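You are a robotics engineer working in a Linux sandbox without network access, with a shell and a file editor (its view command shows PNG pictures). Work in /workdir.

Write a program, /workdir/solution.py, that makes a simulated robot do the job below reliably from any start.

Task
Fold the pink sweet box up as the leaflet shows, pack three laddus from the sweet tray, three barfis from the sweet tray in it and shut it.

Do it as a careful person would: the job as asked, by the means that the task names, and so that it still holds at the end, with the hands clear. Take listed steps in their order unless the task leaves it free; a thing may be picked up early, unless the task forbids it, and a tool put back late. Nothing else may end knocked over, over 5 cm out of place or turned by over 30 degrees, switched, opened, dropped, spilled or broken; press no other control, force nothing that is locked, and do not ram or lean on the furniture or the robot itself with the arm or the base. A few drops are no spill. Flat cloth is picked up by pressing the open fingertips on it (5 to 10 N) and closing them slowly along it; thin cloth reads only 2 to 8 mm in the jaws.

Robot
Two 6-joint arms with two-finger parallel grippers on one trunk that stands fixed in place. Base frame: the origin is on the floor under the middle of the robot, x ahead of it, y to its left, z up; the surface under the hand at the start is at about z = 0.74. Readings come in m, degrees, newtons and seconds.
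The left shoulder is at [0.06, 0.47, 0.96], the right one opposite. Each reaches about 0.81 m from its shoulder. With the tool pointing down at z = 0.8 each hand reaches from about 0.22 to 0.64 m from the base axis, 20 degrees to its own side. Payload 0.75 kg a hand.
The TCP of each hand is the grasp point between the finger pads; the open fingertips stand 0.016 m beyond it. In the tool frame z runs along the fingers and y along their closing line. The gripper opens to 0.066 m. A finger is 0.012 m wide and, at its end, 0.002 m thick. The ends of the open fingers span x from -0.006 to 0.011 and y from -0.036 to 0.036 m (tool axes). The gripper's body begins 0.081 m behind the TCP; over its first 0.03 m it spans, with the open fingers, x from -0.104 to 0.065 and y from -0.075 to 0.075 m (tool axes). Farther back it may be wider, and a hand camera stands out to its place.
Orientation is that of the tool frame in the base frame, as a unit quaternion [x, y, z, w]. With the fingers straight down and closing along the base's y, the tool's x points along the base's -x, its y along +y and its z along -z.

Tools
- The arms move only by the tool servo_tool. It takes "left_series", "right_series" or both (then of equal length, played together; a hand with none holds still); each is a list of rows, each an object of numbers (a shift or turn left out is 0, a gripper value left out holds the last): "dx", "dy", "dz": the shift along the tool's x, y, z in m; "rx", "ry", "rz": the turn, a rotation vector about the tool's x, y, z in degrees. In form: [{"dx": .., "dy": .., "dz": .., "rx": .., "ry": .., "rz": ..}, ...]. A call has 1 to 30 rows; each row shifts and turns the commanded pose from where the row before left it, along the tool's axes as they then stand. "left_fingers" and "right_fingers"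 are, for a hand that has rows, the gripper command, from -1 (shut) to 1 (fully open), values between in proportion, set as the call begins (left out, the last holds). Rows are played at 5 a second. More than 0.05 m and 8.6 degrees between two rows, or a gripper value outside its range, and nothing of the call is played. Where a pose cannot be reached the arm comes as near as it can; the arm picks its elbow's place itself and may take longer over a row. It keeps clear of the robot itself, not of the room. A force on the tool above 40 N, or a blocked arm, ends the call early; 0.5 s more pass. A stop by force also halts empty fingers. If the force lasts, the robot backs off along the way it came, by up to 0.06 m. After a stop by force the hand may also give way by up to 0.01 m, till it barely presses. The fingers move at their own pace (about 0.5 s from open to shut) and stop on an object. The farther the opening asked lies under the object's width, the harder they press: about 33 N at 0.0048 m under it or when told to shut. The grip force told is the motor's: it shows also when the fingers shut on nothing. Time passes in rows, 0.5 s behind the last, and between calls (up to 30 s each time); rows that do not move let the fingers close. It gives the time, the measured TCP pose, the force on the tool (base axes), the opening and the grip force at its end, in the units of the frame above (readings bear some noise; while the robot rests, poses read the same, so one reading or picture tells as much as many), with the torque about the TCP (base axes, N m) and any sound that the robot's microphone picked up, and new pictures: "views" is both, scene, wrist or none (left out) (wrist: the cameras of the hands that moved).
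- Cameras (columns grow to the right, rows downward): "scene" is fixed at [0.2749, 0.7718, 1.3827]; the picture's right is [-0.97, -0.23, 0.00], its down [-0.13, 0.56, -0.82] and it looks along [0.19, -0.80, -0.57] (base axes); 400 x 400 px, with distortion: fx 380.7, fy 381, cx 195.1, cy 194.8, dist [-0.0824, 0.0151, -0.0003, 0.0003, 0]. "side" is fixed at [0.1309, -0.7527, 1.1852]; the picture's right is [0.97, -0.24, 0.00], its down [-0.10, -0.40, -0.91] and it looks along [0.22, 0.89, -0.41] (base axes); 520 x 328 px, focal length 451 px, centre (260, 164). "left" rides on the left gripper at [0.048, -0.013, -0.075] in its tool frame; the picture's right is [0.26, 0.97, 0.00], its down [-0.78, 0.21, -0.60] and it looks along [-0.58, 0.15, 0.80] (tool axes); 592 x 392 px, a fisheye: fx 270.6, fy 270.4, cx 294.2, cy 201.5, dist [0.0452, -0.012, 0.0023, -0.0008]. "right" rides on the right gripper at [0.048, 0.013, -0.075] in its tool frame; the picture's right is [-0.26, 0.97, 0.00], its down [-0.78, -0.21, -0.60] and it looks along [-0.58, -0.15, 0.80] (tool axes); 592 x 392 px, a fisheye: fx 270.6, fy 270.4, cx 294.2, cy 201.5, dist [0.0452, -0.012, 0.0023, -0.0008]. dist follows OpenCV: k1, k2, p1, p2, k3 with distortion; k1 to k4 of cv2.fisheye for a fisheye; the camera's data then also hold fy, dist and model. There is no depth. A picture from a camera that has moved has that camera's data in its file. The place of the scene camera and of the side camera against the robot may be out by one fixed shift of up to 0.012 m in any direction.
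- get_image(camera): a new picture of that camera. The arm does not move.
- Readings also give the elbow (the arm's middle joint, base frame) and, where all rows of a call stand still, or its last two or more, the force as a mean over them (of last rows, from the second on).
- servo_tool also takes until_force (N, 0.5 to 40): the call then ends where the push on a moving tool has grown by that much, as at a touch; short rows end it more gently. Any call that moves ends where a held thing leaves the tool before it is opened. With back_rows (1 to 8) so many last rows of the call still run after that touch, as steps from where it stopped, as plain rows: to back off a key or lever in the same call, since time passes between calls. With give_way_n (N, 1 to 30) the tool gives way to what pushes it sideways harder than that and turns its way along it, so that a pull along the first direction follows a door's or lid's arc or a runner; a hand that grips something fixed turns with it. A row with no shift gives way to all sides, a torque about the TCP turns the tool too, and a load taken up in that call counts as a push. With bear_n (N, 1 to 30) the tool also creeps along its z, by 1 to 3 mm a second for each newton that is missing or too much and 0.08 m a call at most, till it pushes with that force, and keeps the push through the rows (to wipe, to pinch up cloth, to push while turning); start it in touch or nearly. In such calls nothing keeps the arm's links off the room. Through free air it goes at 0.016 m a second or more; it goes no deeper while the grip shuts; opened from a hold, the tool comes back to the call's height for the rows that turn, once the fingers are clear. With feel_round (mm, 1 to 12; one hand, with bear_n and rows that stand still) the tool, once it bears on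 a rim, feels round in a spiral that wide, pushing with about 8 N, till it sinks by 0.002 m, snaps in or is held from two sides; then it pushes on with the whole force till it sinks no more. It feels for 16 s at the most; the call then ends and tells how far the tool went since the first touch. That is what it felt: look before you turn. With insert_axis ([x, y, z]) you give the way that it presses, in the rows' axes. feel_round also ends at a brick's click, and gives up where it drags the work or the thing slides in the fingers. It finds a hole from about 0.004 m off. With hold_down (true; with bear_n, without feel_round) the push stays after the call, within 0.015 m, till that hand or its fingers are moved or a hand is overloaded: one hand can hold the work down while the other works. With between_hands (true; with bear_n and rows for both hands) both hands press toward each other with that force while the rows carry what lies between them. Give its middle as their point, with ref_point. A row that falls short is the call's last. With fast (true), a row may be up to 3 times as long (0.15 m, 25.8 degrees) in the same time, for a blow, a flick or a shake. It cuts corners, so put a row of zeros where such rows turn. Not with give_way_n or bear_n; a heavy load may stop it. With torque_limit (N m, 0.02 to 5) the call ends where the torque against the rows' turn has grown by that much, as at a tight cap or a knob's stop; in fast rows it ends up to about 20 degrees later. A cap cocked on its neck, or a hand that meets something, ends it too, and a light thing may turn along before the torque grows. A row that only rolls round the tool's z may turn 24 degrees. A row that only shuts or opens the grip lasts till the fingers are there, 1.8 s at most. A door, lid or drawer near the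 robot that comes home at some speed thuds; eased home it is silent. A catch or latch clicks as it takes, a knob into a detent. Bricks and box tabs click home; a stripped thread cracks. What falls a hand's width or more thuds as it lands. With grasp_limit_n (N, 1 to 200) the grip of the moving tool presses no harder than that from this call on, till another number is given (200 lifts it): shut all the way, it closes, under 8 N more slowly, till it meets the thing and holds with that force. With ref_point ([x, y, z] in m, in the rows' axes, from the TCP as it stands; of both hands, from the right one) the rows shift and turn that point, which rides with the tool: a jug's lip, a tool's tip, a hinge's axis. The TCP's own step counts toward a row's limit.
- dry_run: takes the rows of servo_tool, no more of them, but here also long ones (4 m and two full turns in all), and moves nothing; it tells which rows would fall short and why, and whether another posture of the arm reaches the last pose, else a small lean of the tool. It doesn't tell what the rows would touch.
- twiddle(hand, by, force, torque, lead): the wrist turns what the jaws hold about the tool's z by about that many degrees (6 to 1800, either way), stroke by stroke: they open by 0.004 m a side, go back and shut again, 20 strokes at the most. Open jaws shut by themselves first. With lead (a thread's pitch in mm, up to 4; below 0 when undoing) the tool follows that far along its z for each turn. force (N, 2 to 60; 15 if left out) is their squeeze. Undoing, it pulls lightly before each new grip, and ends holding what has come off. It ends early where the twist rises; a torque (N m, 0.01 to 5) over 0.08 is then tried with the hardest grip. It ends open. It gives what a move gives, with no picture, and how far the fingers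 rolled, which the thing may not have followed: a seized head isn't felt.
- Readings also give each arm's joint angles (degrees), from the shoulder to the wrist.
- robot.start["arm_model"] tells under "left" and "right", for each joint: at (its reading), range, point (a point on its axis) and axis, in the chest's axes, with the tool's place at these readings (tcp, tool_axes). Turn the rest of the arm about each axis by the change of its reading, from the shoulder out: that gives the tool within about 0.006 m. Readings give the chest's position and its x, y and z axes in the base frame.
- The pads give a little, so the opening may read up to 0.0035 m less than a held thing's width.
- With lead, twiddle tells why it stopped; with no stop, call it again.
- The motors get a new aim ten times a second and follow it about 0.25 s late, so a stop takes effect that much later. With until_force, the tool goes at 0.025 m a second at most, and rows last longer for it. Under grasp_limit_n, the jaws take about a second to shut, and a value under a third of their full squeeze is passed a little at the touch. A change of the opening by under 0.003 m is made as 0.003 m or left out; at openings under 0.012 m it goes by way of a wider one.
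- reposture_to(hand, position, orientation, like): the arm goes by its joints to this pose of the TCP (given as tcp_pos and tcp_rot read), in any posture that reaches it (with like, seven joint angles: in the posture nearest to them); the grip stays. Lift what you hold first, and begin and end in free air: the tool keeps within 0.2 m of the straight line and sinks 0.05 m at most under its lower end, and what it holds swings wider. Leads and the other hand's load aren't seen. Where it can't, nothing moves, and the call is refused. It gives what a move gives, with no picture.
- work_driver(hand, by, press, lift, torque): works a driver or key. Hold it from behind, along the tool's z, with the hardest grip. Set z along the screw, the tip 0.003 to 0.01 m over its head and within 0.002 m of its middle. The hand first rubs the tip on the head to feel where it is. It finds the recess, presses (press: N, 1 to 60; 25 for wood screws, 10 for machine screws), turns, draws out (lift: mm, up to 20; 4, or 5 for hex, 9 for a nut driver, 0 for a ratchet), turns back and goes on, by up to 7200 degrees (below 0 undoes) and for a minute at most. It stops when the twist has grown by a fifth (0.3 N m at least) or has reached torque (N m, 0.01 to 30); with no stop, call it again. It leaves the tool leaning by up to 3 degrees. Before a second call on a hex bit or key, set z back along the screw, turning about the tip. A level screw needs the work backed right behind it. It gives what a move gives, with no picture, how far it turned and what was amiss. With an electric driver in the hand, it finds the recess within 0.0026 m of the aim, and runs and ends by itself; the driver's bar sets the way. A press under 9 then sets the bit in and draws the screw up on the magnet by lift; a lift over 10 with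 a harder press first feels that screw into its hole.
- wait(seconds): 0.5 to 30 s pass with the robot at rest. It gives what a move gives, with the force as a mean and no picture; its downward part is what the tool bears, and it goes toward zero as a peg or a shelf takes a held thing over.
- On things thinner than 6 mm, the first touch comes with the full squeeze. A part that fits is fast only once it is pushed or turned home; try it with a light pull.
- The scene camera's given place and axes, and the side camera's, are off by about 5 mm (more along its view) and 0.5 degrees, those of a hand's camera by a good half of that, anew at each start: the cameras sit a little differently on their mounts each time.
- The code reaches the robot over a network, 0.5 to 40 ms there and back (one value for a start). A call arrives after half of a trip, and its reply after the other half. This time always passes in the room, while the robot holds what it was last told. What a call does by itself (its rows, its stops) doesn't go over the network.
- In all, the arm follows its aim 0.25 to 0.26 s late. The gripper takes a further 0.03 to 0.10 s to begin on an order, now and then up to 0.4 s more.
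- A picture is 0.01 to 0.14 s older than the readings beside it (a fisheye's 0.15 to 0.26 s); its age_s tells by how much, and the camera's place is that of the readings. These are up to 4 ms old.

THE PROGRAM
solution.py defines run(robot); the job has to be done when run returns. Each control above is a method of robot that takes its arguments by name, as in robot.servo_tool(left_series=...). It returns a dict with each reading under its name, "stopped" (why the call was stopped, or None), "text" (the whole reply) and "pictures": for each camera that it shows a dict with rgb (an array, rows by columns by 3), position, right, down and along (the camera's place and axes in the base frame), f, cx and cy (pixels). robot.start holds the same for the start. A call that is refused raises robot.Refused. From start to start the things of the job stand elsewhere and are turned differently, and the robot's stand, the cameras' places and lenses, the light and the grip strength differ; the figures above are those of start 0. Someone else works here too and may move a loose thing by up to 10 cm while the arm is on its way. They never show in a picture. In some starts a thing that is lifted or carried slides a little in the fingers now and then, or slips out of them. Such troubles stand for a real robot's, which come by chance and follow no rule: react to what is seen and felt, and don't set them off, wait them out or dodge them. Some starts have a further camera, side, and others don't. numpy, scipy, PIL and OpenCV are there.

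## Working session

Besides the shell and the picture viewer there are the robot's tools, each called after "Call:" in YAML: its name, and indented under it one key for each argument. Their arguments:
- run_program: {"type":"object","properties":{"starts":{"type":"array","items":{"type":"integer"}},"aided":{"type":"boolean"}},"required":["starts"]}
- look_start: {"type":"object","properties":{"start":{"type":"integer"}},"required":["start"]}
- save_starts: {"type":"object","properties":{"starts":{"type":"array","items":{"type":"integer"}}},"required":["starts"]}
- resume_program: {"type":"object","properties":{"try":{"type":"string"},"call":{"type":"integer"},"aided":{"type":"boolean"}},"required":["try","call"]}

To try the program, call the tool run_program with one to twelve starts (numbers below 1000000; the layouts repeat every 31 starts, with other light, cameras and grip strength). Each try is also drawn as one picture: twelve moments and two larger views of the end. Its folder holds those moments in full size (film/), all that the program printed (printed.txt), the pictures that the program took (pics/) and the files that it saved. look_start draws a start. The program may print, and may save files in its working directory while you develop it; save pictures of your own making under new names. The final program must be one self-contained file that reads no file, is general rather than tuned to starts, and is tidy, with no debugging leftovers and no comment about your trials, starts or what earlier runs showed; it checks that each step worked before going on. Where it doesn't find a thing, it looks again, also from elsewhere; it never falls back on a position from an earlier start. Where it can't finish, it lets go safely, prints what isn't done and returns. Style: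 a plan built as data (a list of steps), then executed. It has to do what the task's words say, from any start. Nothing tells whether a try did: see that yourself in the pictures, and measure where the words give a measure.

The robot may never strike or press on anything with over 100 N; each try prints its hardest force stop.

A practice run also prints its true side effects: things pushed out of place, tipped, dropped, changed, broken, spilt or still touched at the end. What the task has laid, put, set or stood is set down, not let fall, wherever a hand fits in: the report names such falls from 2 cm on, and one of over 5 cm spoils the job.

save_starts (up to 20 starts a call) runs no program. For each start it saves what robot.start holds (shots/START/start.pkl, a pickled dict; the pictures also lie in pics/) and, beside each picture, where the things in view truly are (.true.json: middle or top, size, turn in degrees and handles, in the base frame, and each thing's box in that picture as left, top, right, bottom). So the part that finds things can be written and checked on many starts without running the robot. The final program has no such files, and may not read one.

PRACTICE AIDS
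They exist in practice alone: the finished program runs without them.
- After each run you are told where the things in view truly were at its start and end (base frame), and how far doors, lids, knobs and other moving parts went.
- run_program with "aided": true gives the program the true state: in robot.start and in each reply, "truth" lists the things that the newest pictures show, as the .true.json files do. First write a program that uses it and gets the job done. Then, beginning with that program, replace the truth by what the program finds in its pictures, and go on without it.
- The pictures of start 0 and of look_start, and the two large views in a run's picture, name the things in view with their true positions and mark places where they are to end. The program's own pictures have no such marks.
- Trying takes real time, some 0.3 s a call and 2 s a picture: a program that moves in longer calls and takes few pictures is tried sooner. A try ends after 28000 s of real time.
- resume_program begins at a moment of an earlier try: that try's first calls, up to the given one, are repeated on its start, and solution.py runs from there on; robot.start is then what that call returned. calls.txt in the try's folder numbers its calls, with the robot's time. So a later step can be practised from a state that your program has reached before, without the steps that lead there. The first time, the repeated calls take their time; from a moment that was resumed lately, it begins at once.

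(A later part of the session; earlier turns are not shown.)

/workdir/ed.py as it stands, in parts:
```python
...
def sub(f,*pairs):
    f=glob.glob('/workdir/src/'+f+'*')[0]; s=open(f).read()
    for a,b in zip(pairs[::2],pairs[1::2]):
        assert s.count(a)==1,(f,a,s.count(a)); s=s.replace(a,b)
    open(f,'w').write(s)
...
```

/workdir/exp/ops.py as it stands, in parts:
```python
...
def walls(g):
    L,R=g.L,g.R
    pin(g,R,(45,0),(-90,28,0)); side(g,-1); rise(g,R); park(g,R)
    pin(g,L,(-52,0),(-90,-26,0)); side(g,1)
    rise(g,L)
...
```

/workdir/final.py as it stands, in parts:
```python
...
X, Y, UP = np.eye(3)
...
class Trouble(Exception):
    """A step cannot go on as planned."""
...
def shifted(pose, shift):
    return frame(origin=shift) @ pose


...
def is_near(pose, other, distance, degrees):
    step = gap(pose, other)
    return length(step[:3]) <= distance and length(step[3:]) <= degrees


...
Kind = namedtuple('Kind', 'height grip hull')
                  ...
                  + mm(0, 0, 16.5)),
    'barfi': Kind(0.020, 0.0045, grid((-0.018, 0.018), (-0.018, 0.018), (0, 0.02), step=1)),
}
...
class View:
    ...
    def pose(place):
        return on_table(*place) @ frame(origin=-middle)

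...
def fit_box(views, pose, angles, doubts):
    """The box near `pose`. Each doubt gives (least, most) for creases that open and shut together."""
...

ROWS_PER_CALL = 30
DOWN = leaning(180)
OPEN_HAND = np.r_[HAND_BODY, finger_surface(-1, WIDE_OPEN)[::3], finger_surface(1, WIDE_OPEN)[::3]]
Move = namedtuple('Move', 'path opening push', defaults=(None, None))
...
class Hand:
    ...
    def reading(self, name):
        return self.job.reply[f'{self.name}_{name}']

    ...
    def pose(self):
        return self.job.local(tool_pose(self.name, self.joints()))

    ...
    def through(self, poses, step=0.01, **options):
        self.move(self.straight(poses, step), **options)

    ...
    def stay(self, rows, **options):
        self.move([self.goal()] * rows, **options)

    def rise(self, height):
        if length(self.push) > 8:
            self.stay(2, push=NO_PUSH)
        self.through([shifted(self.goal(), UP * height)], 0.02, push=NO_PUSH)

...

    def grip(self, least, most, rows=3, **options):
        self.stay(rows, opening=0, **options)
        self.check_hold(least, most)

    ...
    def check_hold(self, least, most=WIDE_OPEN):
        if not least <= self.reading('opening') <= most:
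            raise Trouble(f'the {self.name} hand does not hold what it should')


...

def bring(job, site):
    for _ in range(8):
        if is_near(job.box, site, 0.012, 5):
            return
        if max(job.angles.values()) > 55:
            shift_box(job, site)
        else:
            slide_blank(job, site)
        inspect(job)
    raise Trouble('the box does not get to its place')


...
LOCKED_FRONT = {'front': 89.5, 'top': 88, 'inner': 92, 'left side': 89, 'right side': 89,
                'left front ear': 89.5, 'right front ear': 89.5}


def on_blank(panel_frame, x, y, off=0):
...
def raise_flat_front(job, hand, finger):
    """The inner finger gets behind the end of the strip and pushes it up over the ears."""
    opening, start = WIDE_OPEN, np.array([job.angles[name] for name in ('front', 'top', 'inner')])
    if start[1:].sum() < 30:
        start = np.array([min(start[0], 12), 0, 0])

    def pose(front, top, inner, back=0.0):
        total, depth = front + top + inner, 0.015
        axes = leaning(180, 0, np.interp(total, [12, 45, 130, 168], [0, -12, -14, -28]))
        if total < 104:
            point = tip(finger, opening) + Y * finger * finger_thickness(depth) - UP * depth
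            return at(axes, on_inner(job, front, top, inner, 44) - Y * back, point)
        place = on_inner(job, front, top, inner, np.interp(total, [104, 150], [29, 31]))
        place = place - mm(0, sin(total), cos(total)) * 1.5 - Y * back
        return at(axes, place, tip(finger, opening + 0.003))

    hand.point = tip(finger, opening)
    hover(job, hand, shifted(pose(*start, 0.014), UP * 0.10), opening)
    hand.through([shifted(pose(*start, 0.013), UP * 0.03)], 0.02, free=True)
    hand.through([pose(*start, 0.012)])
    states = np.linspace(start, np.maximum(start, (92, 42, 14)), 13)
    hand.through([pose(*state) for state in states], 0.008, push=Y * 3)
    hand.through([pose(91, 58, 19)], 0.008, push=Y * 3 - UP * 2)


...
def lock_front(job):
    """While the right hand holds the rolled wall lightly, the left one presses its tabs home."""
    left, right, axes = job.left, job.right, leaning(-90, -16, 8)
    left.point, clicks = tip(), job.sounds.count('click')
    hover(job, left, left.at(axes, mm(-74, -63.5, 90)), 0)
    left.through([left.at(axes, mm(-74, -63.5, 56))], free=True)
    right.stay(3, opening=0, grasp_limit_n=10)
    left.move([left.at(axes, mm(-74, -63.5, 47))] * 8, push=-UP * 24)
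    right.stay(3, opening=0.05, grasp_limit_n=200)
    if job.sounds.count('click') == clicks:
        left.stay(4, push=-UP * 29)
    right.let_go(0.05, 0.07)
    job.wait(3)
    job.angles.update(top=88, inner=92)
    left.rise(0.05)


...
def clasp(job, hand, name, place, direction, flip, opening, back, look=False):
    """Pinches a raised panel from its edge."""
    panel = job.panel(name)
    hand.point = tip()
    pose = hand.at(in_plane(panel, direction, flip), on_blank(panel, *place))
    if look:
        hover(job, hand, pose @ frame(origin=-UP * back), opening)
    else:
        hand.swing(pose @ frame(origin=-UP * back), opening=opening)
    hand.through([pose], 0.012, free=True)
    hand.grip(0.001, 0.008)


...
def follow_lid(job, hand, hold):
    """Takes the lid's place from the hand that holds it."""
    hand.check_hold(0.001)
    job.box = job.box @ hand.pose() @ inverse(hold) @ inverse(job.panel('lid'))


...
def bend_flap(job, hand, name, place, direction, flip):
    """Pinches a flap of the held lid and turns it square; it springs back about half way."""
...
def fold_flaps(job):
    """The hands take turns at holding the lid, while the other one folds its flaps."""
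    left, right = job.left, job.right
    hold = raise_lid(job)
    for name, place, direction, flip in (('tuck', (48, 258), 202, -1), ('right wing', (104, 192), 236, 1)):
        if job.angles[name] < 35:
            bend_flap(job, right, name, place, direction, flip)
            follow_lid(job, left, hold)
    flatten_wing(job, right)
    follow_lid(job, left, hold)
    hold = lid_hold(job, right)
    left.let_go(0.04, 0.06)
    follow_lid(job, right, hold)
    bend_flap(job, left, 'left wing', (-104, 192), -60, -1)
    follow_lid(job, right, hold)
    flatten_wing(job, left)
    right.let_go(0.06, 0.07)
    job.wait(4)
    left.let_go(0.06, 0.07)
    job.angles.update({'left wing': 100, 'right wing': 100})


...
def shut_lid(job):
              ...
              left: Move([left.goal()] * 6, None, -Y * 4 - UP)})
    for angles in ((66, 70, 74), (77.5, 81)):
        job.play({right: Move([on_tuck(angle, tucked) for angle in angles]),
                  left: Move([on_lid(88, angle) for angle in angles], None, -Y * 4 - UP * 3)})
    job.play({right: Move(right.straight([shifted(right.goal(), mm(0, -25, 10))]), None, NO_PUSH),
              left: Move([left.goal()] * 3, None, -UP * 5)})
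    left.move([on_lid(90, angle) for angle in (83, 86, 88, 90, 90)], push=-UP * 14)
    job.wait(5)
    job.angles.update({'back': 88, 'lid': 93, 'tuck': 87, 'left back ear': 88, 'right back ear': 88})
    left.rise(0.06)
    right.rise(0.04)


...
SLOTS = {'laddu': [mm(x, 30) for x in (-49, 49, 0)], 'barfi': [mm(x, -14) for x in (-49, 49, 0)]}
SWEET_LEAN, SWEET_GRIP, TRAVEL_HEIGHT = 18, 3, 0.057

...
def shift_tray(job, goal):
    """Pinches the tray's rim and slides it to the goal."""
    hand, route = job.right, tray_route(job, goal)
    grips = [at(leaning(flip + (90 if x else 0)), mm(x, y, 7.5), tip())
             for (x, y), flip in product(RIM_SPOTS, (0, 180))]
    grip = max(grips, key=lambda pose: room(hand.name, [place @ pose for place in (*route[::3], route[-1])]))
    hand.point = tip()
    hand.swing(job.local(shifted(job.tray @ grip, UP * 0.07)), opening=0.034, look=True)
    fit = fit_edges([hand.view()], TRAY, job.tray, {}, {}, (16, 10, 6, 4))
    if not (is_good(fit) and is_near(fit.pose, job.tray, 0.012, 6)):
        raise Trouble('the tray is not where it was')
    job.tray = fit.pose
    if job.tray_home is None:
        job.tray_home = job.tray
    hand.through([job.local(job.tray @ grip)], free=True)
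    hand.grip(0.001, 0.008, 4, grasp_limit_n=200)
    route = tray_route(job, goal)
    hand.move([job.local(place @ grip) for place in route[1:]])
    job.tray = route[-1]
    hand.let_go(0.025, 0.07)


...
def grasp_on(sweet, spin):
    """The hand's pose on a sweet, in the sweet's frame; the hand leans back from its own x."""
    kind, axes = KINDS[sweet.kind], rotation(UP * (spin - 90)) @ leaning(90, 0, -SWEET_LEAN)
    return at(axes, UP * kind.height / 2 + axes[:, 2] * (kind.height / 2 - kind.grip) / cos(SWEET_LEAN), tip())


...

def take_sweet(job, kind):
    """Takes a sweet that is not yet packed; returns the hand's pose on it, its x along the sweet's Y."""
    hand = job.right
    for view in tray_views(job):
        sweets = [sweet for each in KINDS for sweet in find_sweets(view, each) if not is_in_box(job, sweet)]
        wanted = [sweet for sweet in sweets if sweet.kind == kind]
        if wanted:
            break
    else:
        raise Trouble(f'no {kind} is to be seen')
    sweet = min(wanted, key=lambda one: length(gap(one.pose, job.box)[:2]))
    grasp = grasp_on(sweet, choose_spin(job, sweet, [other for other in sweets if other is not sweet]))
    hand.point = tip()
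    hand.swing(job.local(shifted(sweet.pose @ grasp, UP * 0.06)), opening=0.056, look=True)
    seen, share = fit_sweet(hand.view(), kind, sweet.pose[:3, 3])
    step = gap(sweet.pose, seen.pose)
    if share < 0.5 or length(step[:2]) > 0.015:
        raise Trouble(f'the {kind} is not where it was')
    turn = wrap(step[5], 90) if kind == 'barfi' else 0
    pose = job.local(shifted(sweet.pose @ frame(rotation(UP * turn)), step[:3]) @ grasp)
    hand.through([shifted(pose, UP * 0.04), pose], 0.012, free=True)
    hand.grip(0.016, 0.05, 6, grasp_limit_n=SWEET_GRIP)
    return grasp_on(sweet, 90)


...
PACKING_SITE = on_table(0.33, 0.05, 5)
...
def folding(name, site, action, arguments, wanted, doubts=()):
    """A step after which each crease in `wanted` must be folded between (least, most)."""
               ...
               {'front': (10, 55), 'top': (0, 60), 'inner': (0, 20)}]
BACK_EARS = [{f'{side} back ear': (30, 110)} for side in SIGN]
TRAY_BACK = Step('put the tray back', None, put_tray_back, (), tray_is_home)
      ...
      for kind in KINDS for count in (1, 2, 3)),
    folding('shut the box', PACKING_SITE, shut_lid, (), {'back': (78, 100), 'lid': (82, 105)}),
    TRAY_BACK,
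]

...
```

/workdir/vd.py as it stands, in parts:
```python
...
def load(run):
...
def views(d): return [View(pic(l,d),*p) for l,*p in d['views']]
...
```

```bash
cd /workdir; ./st 072_start9 4 5 170 | head -48; cat ed.py; cat stub; grep -n "def \|^[A-Z_]* =" src/b_arm.py src/a_geometry.py | cut -c1-150
```

```text
=== 4 fold up the right side @66
67 197s fold_side>pin>hover L8 e-0.2,1.2,-0.5 F-1,-2,0 o0.0/14 R8 e-0.3,-0.1,0.2 F-1,4,-1 o66.0/0  
    sight_box (349,107,-89.5) moved 1.0,-1.7,0.2 err 6.3,3.8,-0.5 m52 s0.89
68 199s fold_side>pin L7 e0.1,0.6,2.1 F-3,-1,3 o0.0/15 [343,103,741,-89] sL78 
69 200s fold_side>pin L3 e0.4,1.0,1.5 F1,0,18 o0.0/14  
70 203s fold_side>hover R12 e1.5,-0.9,0.0 F3,-1,1 o40.0/0  
    sight_box (350,107,-89.3) moved 0.8,-0.2,0.1 err 7.1,3.6,-0.3 m73 s0.89
71 205s fold_side>lift_edge R3 e0.8,0.9,0.3 F0,-0,0 o40.0/0  
72 206s fold_side>lift_edge R5 e1.3,0.5,0.7 F5,-2,10 o40.0/0  
73 208s fold_side>lift_edge R9 e-1.5,0.2,0.9 F17,-2,6 o43.2/6  
74 212s fold_side>lift_edge R15 e-16.2,-27.3,21.1 F5,-3,0 o40.0/0  sR11 
75 214s fold_side>lift_edge R5 e1.3,1.9,-3.2 F-3,3,-2 o40.0/0  
76 214s fold_side>lift_edge R1 e-0.5,0.8,1.0 F-1,0,0 o40.0/0  
77 216s fold_side>lift_edge R5 e1.5,-0.7,0.7 F4,-4,10 o40.0/0  
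78 218s fold_side>lift_edge R9 e-3.9,-1.8,0.8 F15,-2,9 o43.2/6  
79 222s fold_side>lift_edge R15 e-10.3,-28.3,16.0 F1,-2,0 o40.4/0 [343,104,741,-89] sR18 
80 223s fold_side>lift_edge R5 e1.6,-1.1,-3.5 F-3,3,-2 o40.4/0  
81 224s fold_side>lift_edge R1 e0.2,0.0,0.8 F-0,1,-0 o40.4/0  
82 226s fold_side>lift_edge R5 e0.7,0.1,0.6 F3,-3,12 o40.8/1  sR15 
83 228s fold_side>lift_edge R9 e-5.8,-3.2,0.9 F14,-2,4 o42.8/5  
84 232s fold_side>lift_edge R15 e-8.2,-27.5,25.8 F5,-3,1 o40.4/0  sR21 
85 233s fold_side>lift_edge R5 e1.9,0.4,-3.4 F-4,2,-1 o40.4/0  
!! TROUBLE the right side slips off the fingertip fold_side
86 234s stand_back L2 e1.5,2.1,1.9 F0,-1,-2 o0.0/15 [343,103,742,-89] 
87 235s stand_back>let_go L2 e1.8,2.4,2.2 F0,-1,-2 o0.0/15  
88 236s stand_back>let_go L3 e1.0,0.6,0.3 F1,2,-1 o0.0/14  
89 237s stand_back R2 e1.0,0.0,-1.1 F0,0,1 o40.4/0  
90 238s stand_back>let_go R2 e1.5,-0.7,-1.8 F0,1,1 o52.4/0  
91 239s stand_back>let_go R3 e0.7,0.8,-1.4 F-2,1,-1 o52.4/0  
92 242s inspect>watch L8 e-0.4,-1.2,0.5 F0,3,-0 o65.6/0 R8 e0.3,0.0,-0.2 F-3,3,0 o66.0/0  
   fit_box (348,109,-89.8) err 5.3,5.8,-0.8 m563 s0.88 sR 20/20.7 feR -5/0.0 beR 2/0.0 1.7s
!! TROUBLE it does not look right afterwards 
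93 244s stand_back L2 e0.2,0.0,1.7 F0,1,-2 o65.6/0  
94 245s stand_back R2 e0.2,0.1,-0.4 F-1,2,-1 o66.0/0  
95 247s fold_side>pin>hover L8 e-1.1,1.7,0.6 F-1,-1,0 o0.0/16  
    sight_box (349,108,-89.9) moved 1.2,-0.4,-0.2 err 6.5,5.4,-0.9 m51 s0.88
96 250s fold_side>pin L7 e0.1,1.8,2.1 F-2,-1,4 o0.0/17 [344,103,741,-89] sL76 
97 251s fold_side>pin L3 e0.3,2.0,1.5 F0,1,21 o0.0/16  
98 253s fold_side>hover R8 e0.5,-1.5,0.1 F2,-3,1 o40.0/0  
    sight_box (350,107,-89.5) moved 0.8,-1.2,0.5 err 6.3,4.2,-0.5 m73 s0.92
99 256s fold_side R11 e-0.2,0.4,-0.3 F-1,0,1 o40.0/0  
100 257s fold_side R2 e2.2,1.0,-0.3 F3,-2,1 o40.0/0  
101 260s fold_side R12 e1.4,-0.6,-0.8 F9,-4,2 o40.8/2  sR83 
102 262s fold_side R11 e5.0,0.5,-3.6 F12,-5,5 o41.2/3  sR136 beR-2 feR-2 
103 275s fold_side>wait [344,104,741,-89] sR138 beR-7 feR-7 
104 277s fold_side R6 e0.9,0.7,-3.9 F-3,3,-2 o40.0/0  sR82 beR-1 feR-1 
105 278s fold_side>rise R3 e1.2,0.2,-3.3 F-0,-1,-2 o40.0/0  
106 279s fold_side>rise L2 e0.9,2.0,3.0 F0,0,-1 o0.0/17 [344,104,742,-89] 
import glob
def sub(f,*pairs):
    f=glob.glob('/workdir/src/'+f+'*')[0]; s=open(f).read()
    for a,b in zip(pairs[::2],pairs[1::2]):
        assert s.count(a)==1,(f,a,s.count(a)); s=s.replace(a,b)
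    open(f,'w').write(s)
def redef(f,name,new):
    """replaces a top-level def"""
    import re
    f=glob.glob('/workdir/src/'+f+'*')[0]; s=open(f).read()
    m=re.search(r'^def %s\(.*?(?=^\S|\Z)'%name,s,re.S|re.M); assert m,name
    body=m.group(0); tail=body[len(body.rstrip('\n')):]
    open(f,'w').write(s[:m.start()]+new.strip('\n')+(tail if new.strip() else '')+s[m.end():])
#!/bin/bash
cd /workdir; ./build
cat > solution.py <<E
import sys; sys.path.insert(0,'/workdir')
import dev
def run(robot): dev.main(robot,$1)
E
src/b_arm.py:3:SHOULDER = {'left': np.array([0.06, 0.47, 0.96]), 'right': np.array([0.06, -0.47, 0.96])}
src/b_arm.py:4:JOINT_AXES = (UP, Y, Y, UP, Y, UP)
src/b_arm.py:5:LINKS = np.array([[0, 0, 0], [0.0595, 0, 0.3], [0, 0, 0.2], [0, 0, 0.1], [0, 0, 0.105],
src/b_arm.py:8:ELBOW_SET = np.arctan2(0.0595, 0.3)
src/b_arm.py:9:JOINT_LOW = np.radians([-170, -102, 26, -167, 15, -167])
src/b_arm.py:10:JOINT_HIGH = np.radians([170, 68, 175, 167, 116, 167])
src/b_arm.py:11:MOTOR_LOW = np.radians([-174, -103, 22, -174, -104, -174])
src/b_arm.py:12:MOTOR_HIGH = np.radians([174, 69.5, 177, 174, 125, 174])
src/b_arm.py:13:DEAD_BAND = np.radians([0.05, 0.72, 0.40, 0.18, 0.2, 0.18])
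src/b_arm.py:14:STIFFNESS = np.array([68, 350, 380, 60, 90, 10.0])
src/b_arm.py:15:SAG_PER_TORQUE = np.radians([0, 0.17, 0.08, 0.65, 0.8, 0])
src/b_arm.py:16:LINK_MASSES = np.array([0, 0.8, 0.35, 0.4, 0.1, 0.7])
src/b_arm.py:17:WIDE_OPEN = 0.066
src/b_arm.py:22:HAND_BODY = np.r_[grid((-0.045, 0.03), (-0.075, 0.075), (-0.12, -0.081), step=0.02),
src/b_arm.py:29:def chain(arm, joints):
src/b_arm.py:40:def tool_pose(arm, joints):
src/b_arm.py:44:def joints_for(arm, pose):
src/b_arm.py:58:def sag(arm, joints):
src/b_arm.py:67:def joint_path(arm, start, end):
src/b_arm.py:80:def room(arm, poses):
src/b_arm.py:91:def arms_apart(left_pose, right_pose):
src/b_arm.py:102:def tip(finger=0, opening=0.0):
src/b_arm.py:107:def low_corner(axes, finger=0, opening=0.0):
src/b_arm.py:112:def finger_thickness(height):
src/b_arm.py:116:def finger_surface(finger, opening):
src/a_geometry.py:17:MM = 0.001
src/a_geometry.py:19:NO_PUSH = np.zeros(3)
src/a_geometry.py:20:TABLE = 0.74
src/a_geometry.py:29:def sin(degrees):
src/a_geometry.py:33:def cos(degrees):
src/a_geometry.py:37:def mm(*values):
src/a_geometry.py:41:def length(vectors):
src/a_geometry.py:45:def unit(vectors):
src/a_geometry.py:50:def ramp(value, low, high):
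src/a_geometry.py:54:def wrap(degrees, period=360):
src/a_geometry.py:58:def rotation(vector):
src/a_geometry.py:63:def frame(axes=np.eye(3), origin=(0, 0, 0)):
src/a_geometry.py:69:def inverse(pose):
src/a_geometry.py:73:def put(pose, points):
src/a_geometry.py:77:def at(axes, place, point):
src/a_geometry.py:82:def shifted(pose, shift):
src/a_geometry.py:86:def about(centre, axis, degrees):
src/a_geometry.py:90:def on_table(x, y, yaw):
src/a_geometry.py:94:def yaw_of(pose):
src/a_geometry.py:98:def gap(start, end):
src/a_geometry.py:104:def is_near(pose, other, distance, degrees):
src/a_geometry.py:109:def line(start, end, step, turn_step, point=np.zeros(3)):
src/a_geometry.py:117:def tool_axes(z, x):
src/a_geometry.py:123:def leaning(spin, lean_x=0, lean_y=0):
src/a_geometry.py:129:def grid(*spans, step):
```

```bash
cd /workdir; cat > x1.py <<'E'
from vd import *
import time
SHUT={'back':88,'lid':93,'tuck':87,'left back ear':88,'right back ear':88}
DB=[{'back':(35,88),'lid':(30,93),'tuck':(45,87)},{'back':(30,88)},{'lid':(25,93)},{'tuck':(30,87)}]
for r in ('070','072'):
  D=[d for d in load(r) if 'fit' in d and d['tag']=='inspect' and d['step'] in (21,18)]
  seen=set()
  for d in D:
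    if (d['run'],d['step']) in seen: continue
    seen.add((d['run'],d['step']))
    v=views(d); t=time.time()
    fit=fit_box(v,d['pose'],{**d['angles'],**SHUT},DB)
    print(d['run'],d['n'],d['step'],{k:round(fit.angles[k]) for k in SHUT},fit.matched,round(fit.support,2),{k:round(d['tang'][k]) for k in d['tang'] if k in ('back','lid','tuck','bk','tk')},round(time.time()-t,1))
E
python x1.py | cut -c1-220
```

```text
070_start5 400 21 {'back': 89, 'lid': 88, 'tuck': 65, 'left back ear': 88, 'right back ear': 88} 433 0.87 {'back': 87, 'lid': 93, 'tuck': 87} 2.2
072_start10 392 21 {'back': 87, 'lid': 89, 'tuck': 86, 'left back ear': 88, 'right back ear': 88} 395 0.89 {'back': 87, 'lid': 94, 'tuck': 86} 2.2
072_start11 420 18 {'back': 40, 'lid': 40, 'tuck': 47, 'left back ear': 88, 'right back ear': 88} 382 0.89 {'back': 43, 'lid': 37, 'tuck': 42} 2.2
072_start11 514 21 {'back': 86, 'lid': 89, 'tuck': 86, 'left back ear': 88, 'right back ear': 88} 365 0.86 {'back': 87, 'lid': 92, 'tuck': 88} 2.2
072_start12 441 21 {'back': 86, 'lid': 93, 'tuck': 64, 'left back ear': 88, 'right back ear': 88} 467 0.86 {'back': 87, 'lid': 94, 'tuck': 85} 2.3
072_start13 398 21 {'back': 87, 'lid': 89, 'tuck': 61, 'left back ear': 88, 'right back ear': 88} 389 0.88 {'back': 87, 'lid': 92, 'tuck': 88} 2.2
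072_start14 442 21 {'back': 86, 'lid': 89, 'tuck': 82, 'left back ear': 88, 'right back ear': 88} 395 0.86 {'back': 87, 'lid': 92, 'tuck': 87} 2.2
072_start9 428 21 {'back': 87, 'lid': 88, 'tuck': 87, 'left back ear': 88, 'right back ear': 88} 436 0.91 {'back': 87, 'lid': 94, 'tuck': 86} 2.2
```

```bash
cd /workdir; cat > x2.py <<'E'
from ed import *
sub('h',"""    hand.through([pose(*start, 0.012)])
    states""","""    hand.through([pose(*start, 0.012)])
    hand.through([pose(*start, -0.002)], 0.004, push=Y * 4)
    states""",
"""    job.angles.update({'back': 88, 'lid': 93, 'tuck': 87, 'left back ear': 88, 'right back ear': 88})
""","""    job.angles.update(SHUT_LID)
""",
"""'right front ear': 89.5}
""","""'right front ear': 89.5}
SHUT_LID = {'back': 88, 'lid': 93, 'tuck': 87, 'left back ear': 88, 'right back ear': 88}
""",
"""    bend_flap(job, left, 'left wing', (-104, 192), -60, -1)
    follow_lid(job, right, hold)
""","""    if job.angles['left wing'] < 35:
        bend_flap(job, left, 'left wing', (-104, 192), -60, -1)
        follow_lid(job, right, hold)
""")
sub('e',"""    def grip(self, least, most, rows=3, **options):
        self.stay(rows, opening=0, **options)
""","""    def grip(self, least, most):
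        self.stay(4, opening=0, grasp_limit_n=FULL_GRIP)
""","ROWS_PER_CALL = 30\n","ROWS_PER_CALL = 30\nFULL_GRIP = 200\n")
sub('h',"grasp_limit_n=200","grasp_limit_n=FULL_GRIP")
sub('i',"hand.grip(0.001, 0.008, 4, grasp_limit_n=200)","hand.grip(0.001, 0.008)",
"""    hand.grip(0.016, 0.05, 6, grasp_limit_n=SWEET_GRIP)
    return grasp_on(sweet, 90)
""","""    return shifted(grasp_on(sweet, 90), UP * grip_gently(hand))
""",
"""def take_sweet(job, kind):""",'''def grip_gently(hand):
    """Closes the fingers on a sweet; they rise while they drag on the tray. Returns by how much."""
    for lift in np.arange(0, 0.007, 0.002):
        hand.stay(6, opening=0, grasp_limit_n=SWEET_GRIP)
        if hand.reading('opening') < SWEET_WIDTH + 0.002:
            hand.check_hold(SWEET_WIDTH / 2)
            return lift
        hand.rise(0.002)
    raise Trouble('the fingers do not close on the sweet')


def take_sweet(job, kind):''',
"SWEET_LEAN, SWEET_GRIP, TRAVEL_HEIGHT = 18, 3, 0.057","SWEET_WIDTH, SWEET_LEAN, SWEET_GRIP, TRAVEL_HEIGHT = 0.036, 18, 3, 0.057")
sub('c',"Kind(0.020, 0.0045,","Kind(0.020, 0.0055,")
sub('g',"""def bring(job, site):
    for _ in range(8):
        if is_near(job.box, site, 0.012, 5):
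""",'''def bring(job, site):
    """Moves the box to this site, unless its lid lies over the walls."""
    for _ in range(8):
        if is_near(job.box, site, 0.012, 5) or job.angles['back'] + job.angles['lid'] > 125:
''')
sub('j',"""    folding('shut the box', PACKING_SITE, shut_lid, (), {'back': (78, 100), 'lid': (82, 105)}),
""","""    folding('shut the box', PACKING_SITE, shut_lid, (),
            {'back': (78, 110), 'lid': (82, 120), 'tuck': (45, 120)}, LID_STAGES),
""","""BACK_EARS = ""","""LID_STAGES = [{'back': (35, 88), 'lid': (30, 93), 'tuck': (45, 87)},
              {'back': (30, 88)}, {'lid': (25, 93)}, {'tuck': (25, 87)}]
BACK_EARS = """)
E
python x2.py; grep -n "\.grip(" src/*.py; ./stub "tries=4"; python dry2.py 15 2>&1 | tail -8
```

```text
src/g_shifting.py:99:    hand.grip(0.001, 0.014)
src/h_folding.py:149:    hand.grip(0.001, 0.006)
src/h_folding.py:329:    hand.grip(0.001, 0.008)
src/i_packing.py:50:    hand.grip(0.001, 0.008)
15 365 l5 r5 bring2:10 l5 r5 bring11:7 bring14:7 bring15:7
   15 l bring>shift_box>take_wall {'plat': 10}
   15 l bring>shift_box {'box': 1}
   21 l shut_lid {'box': 1}
```

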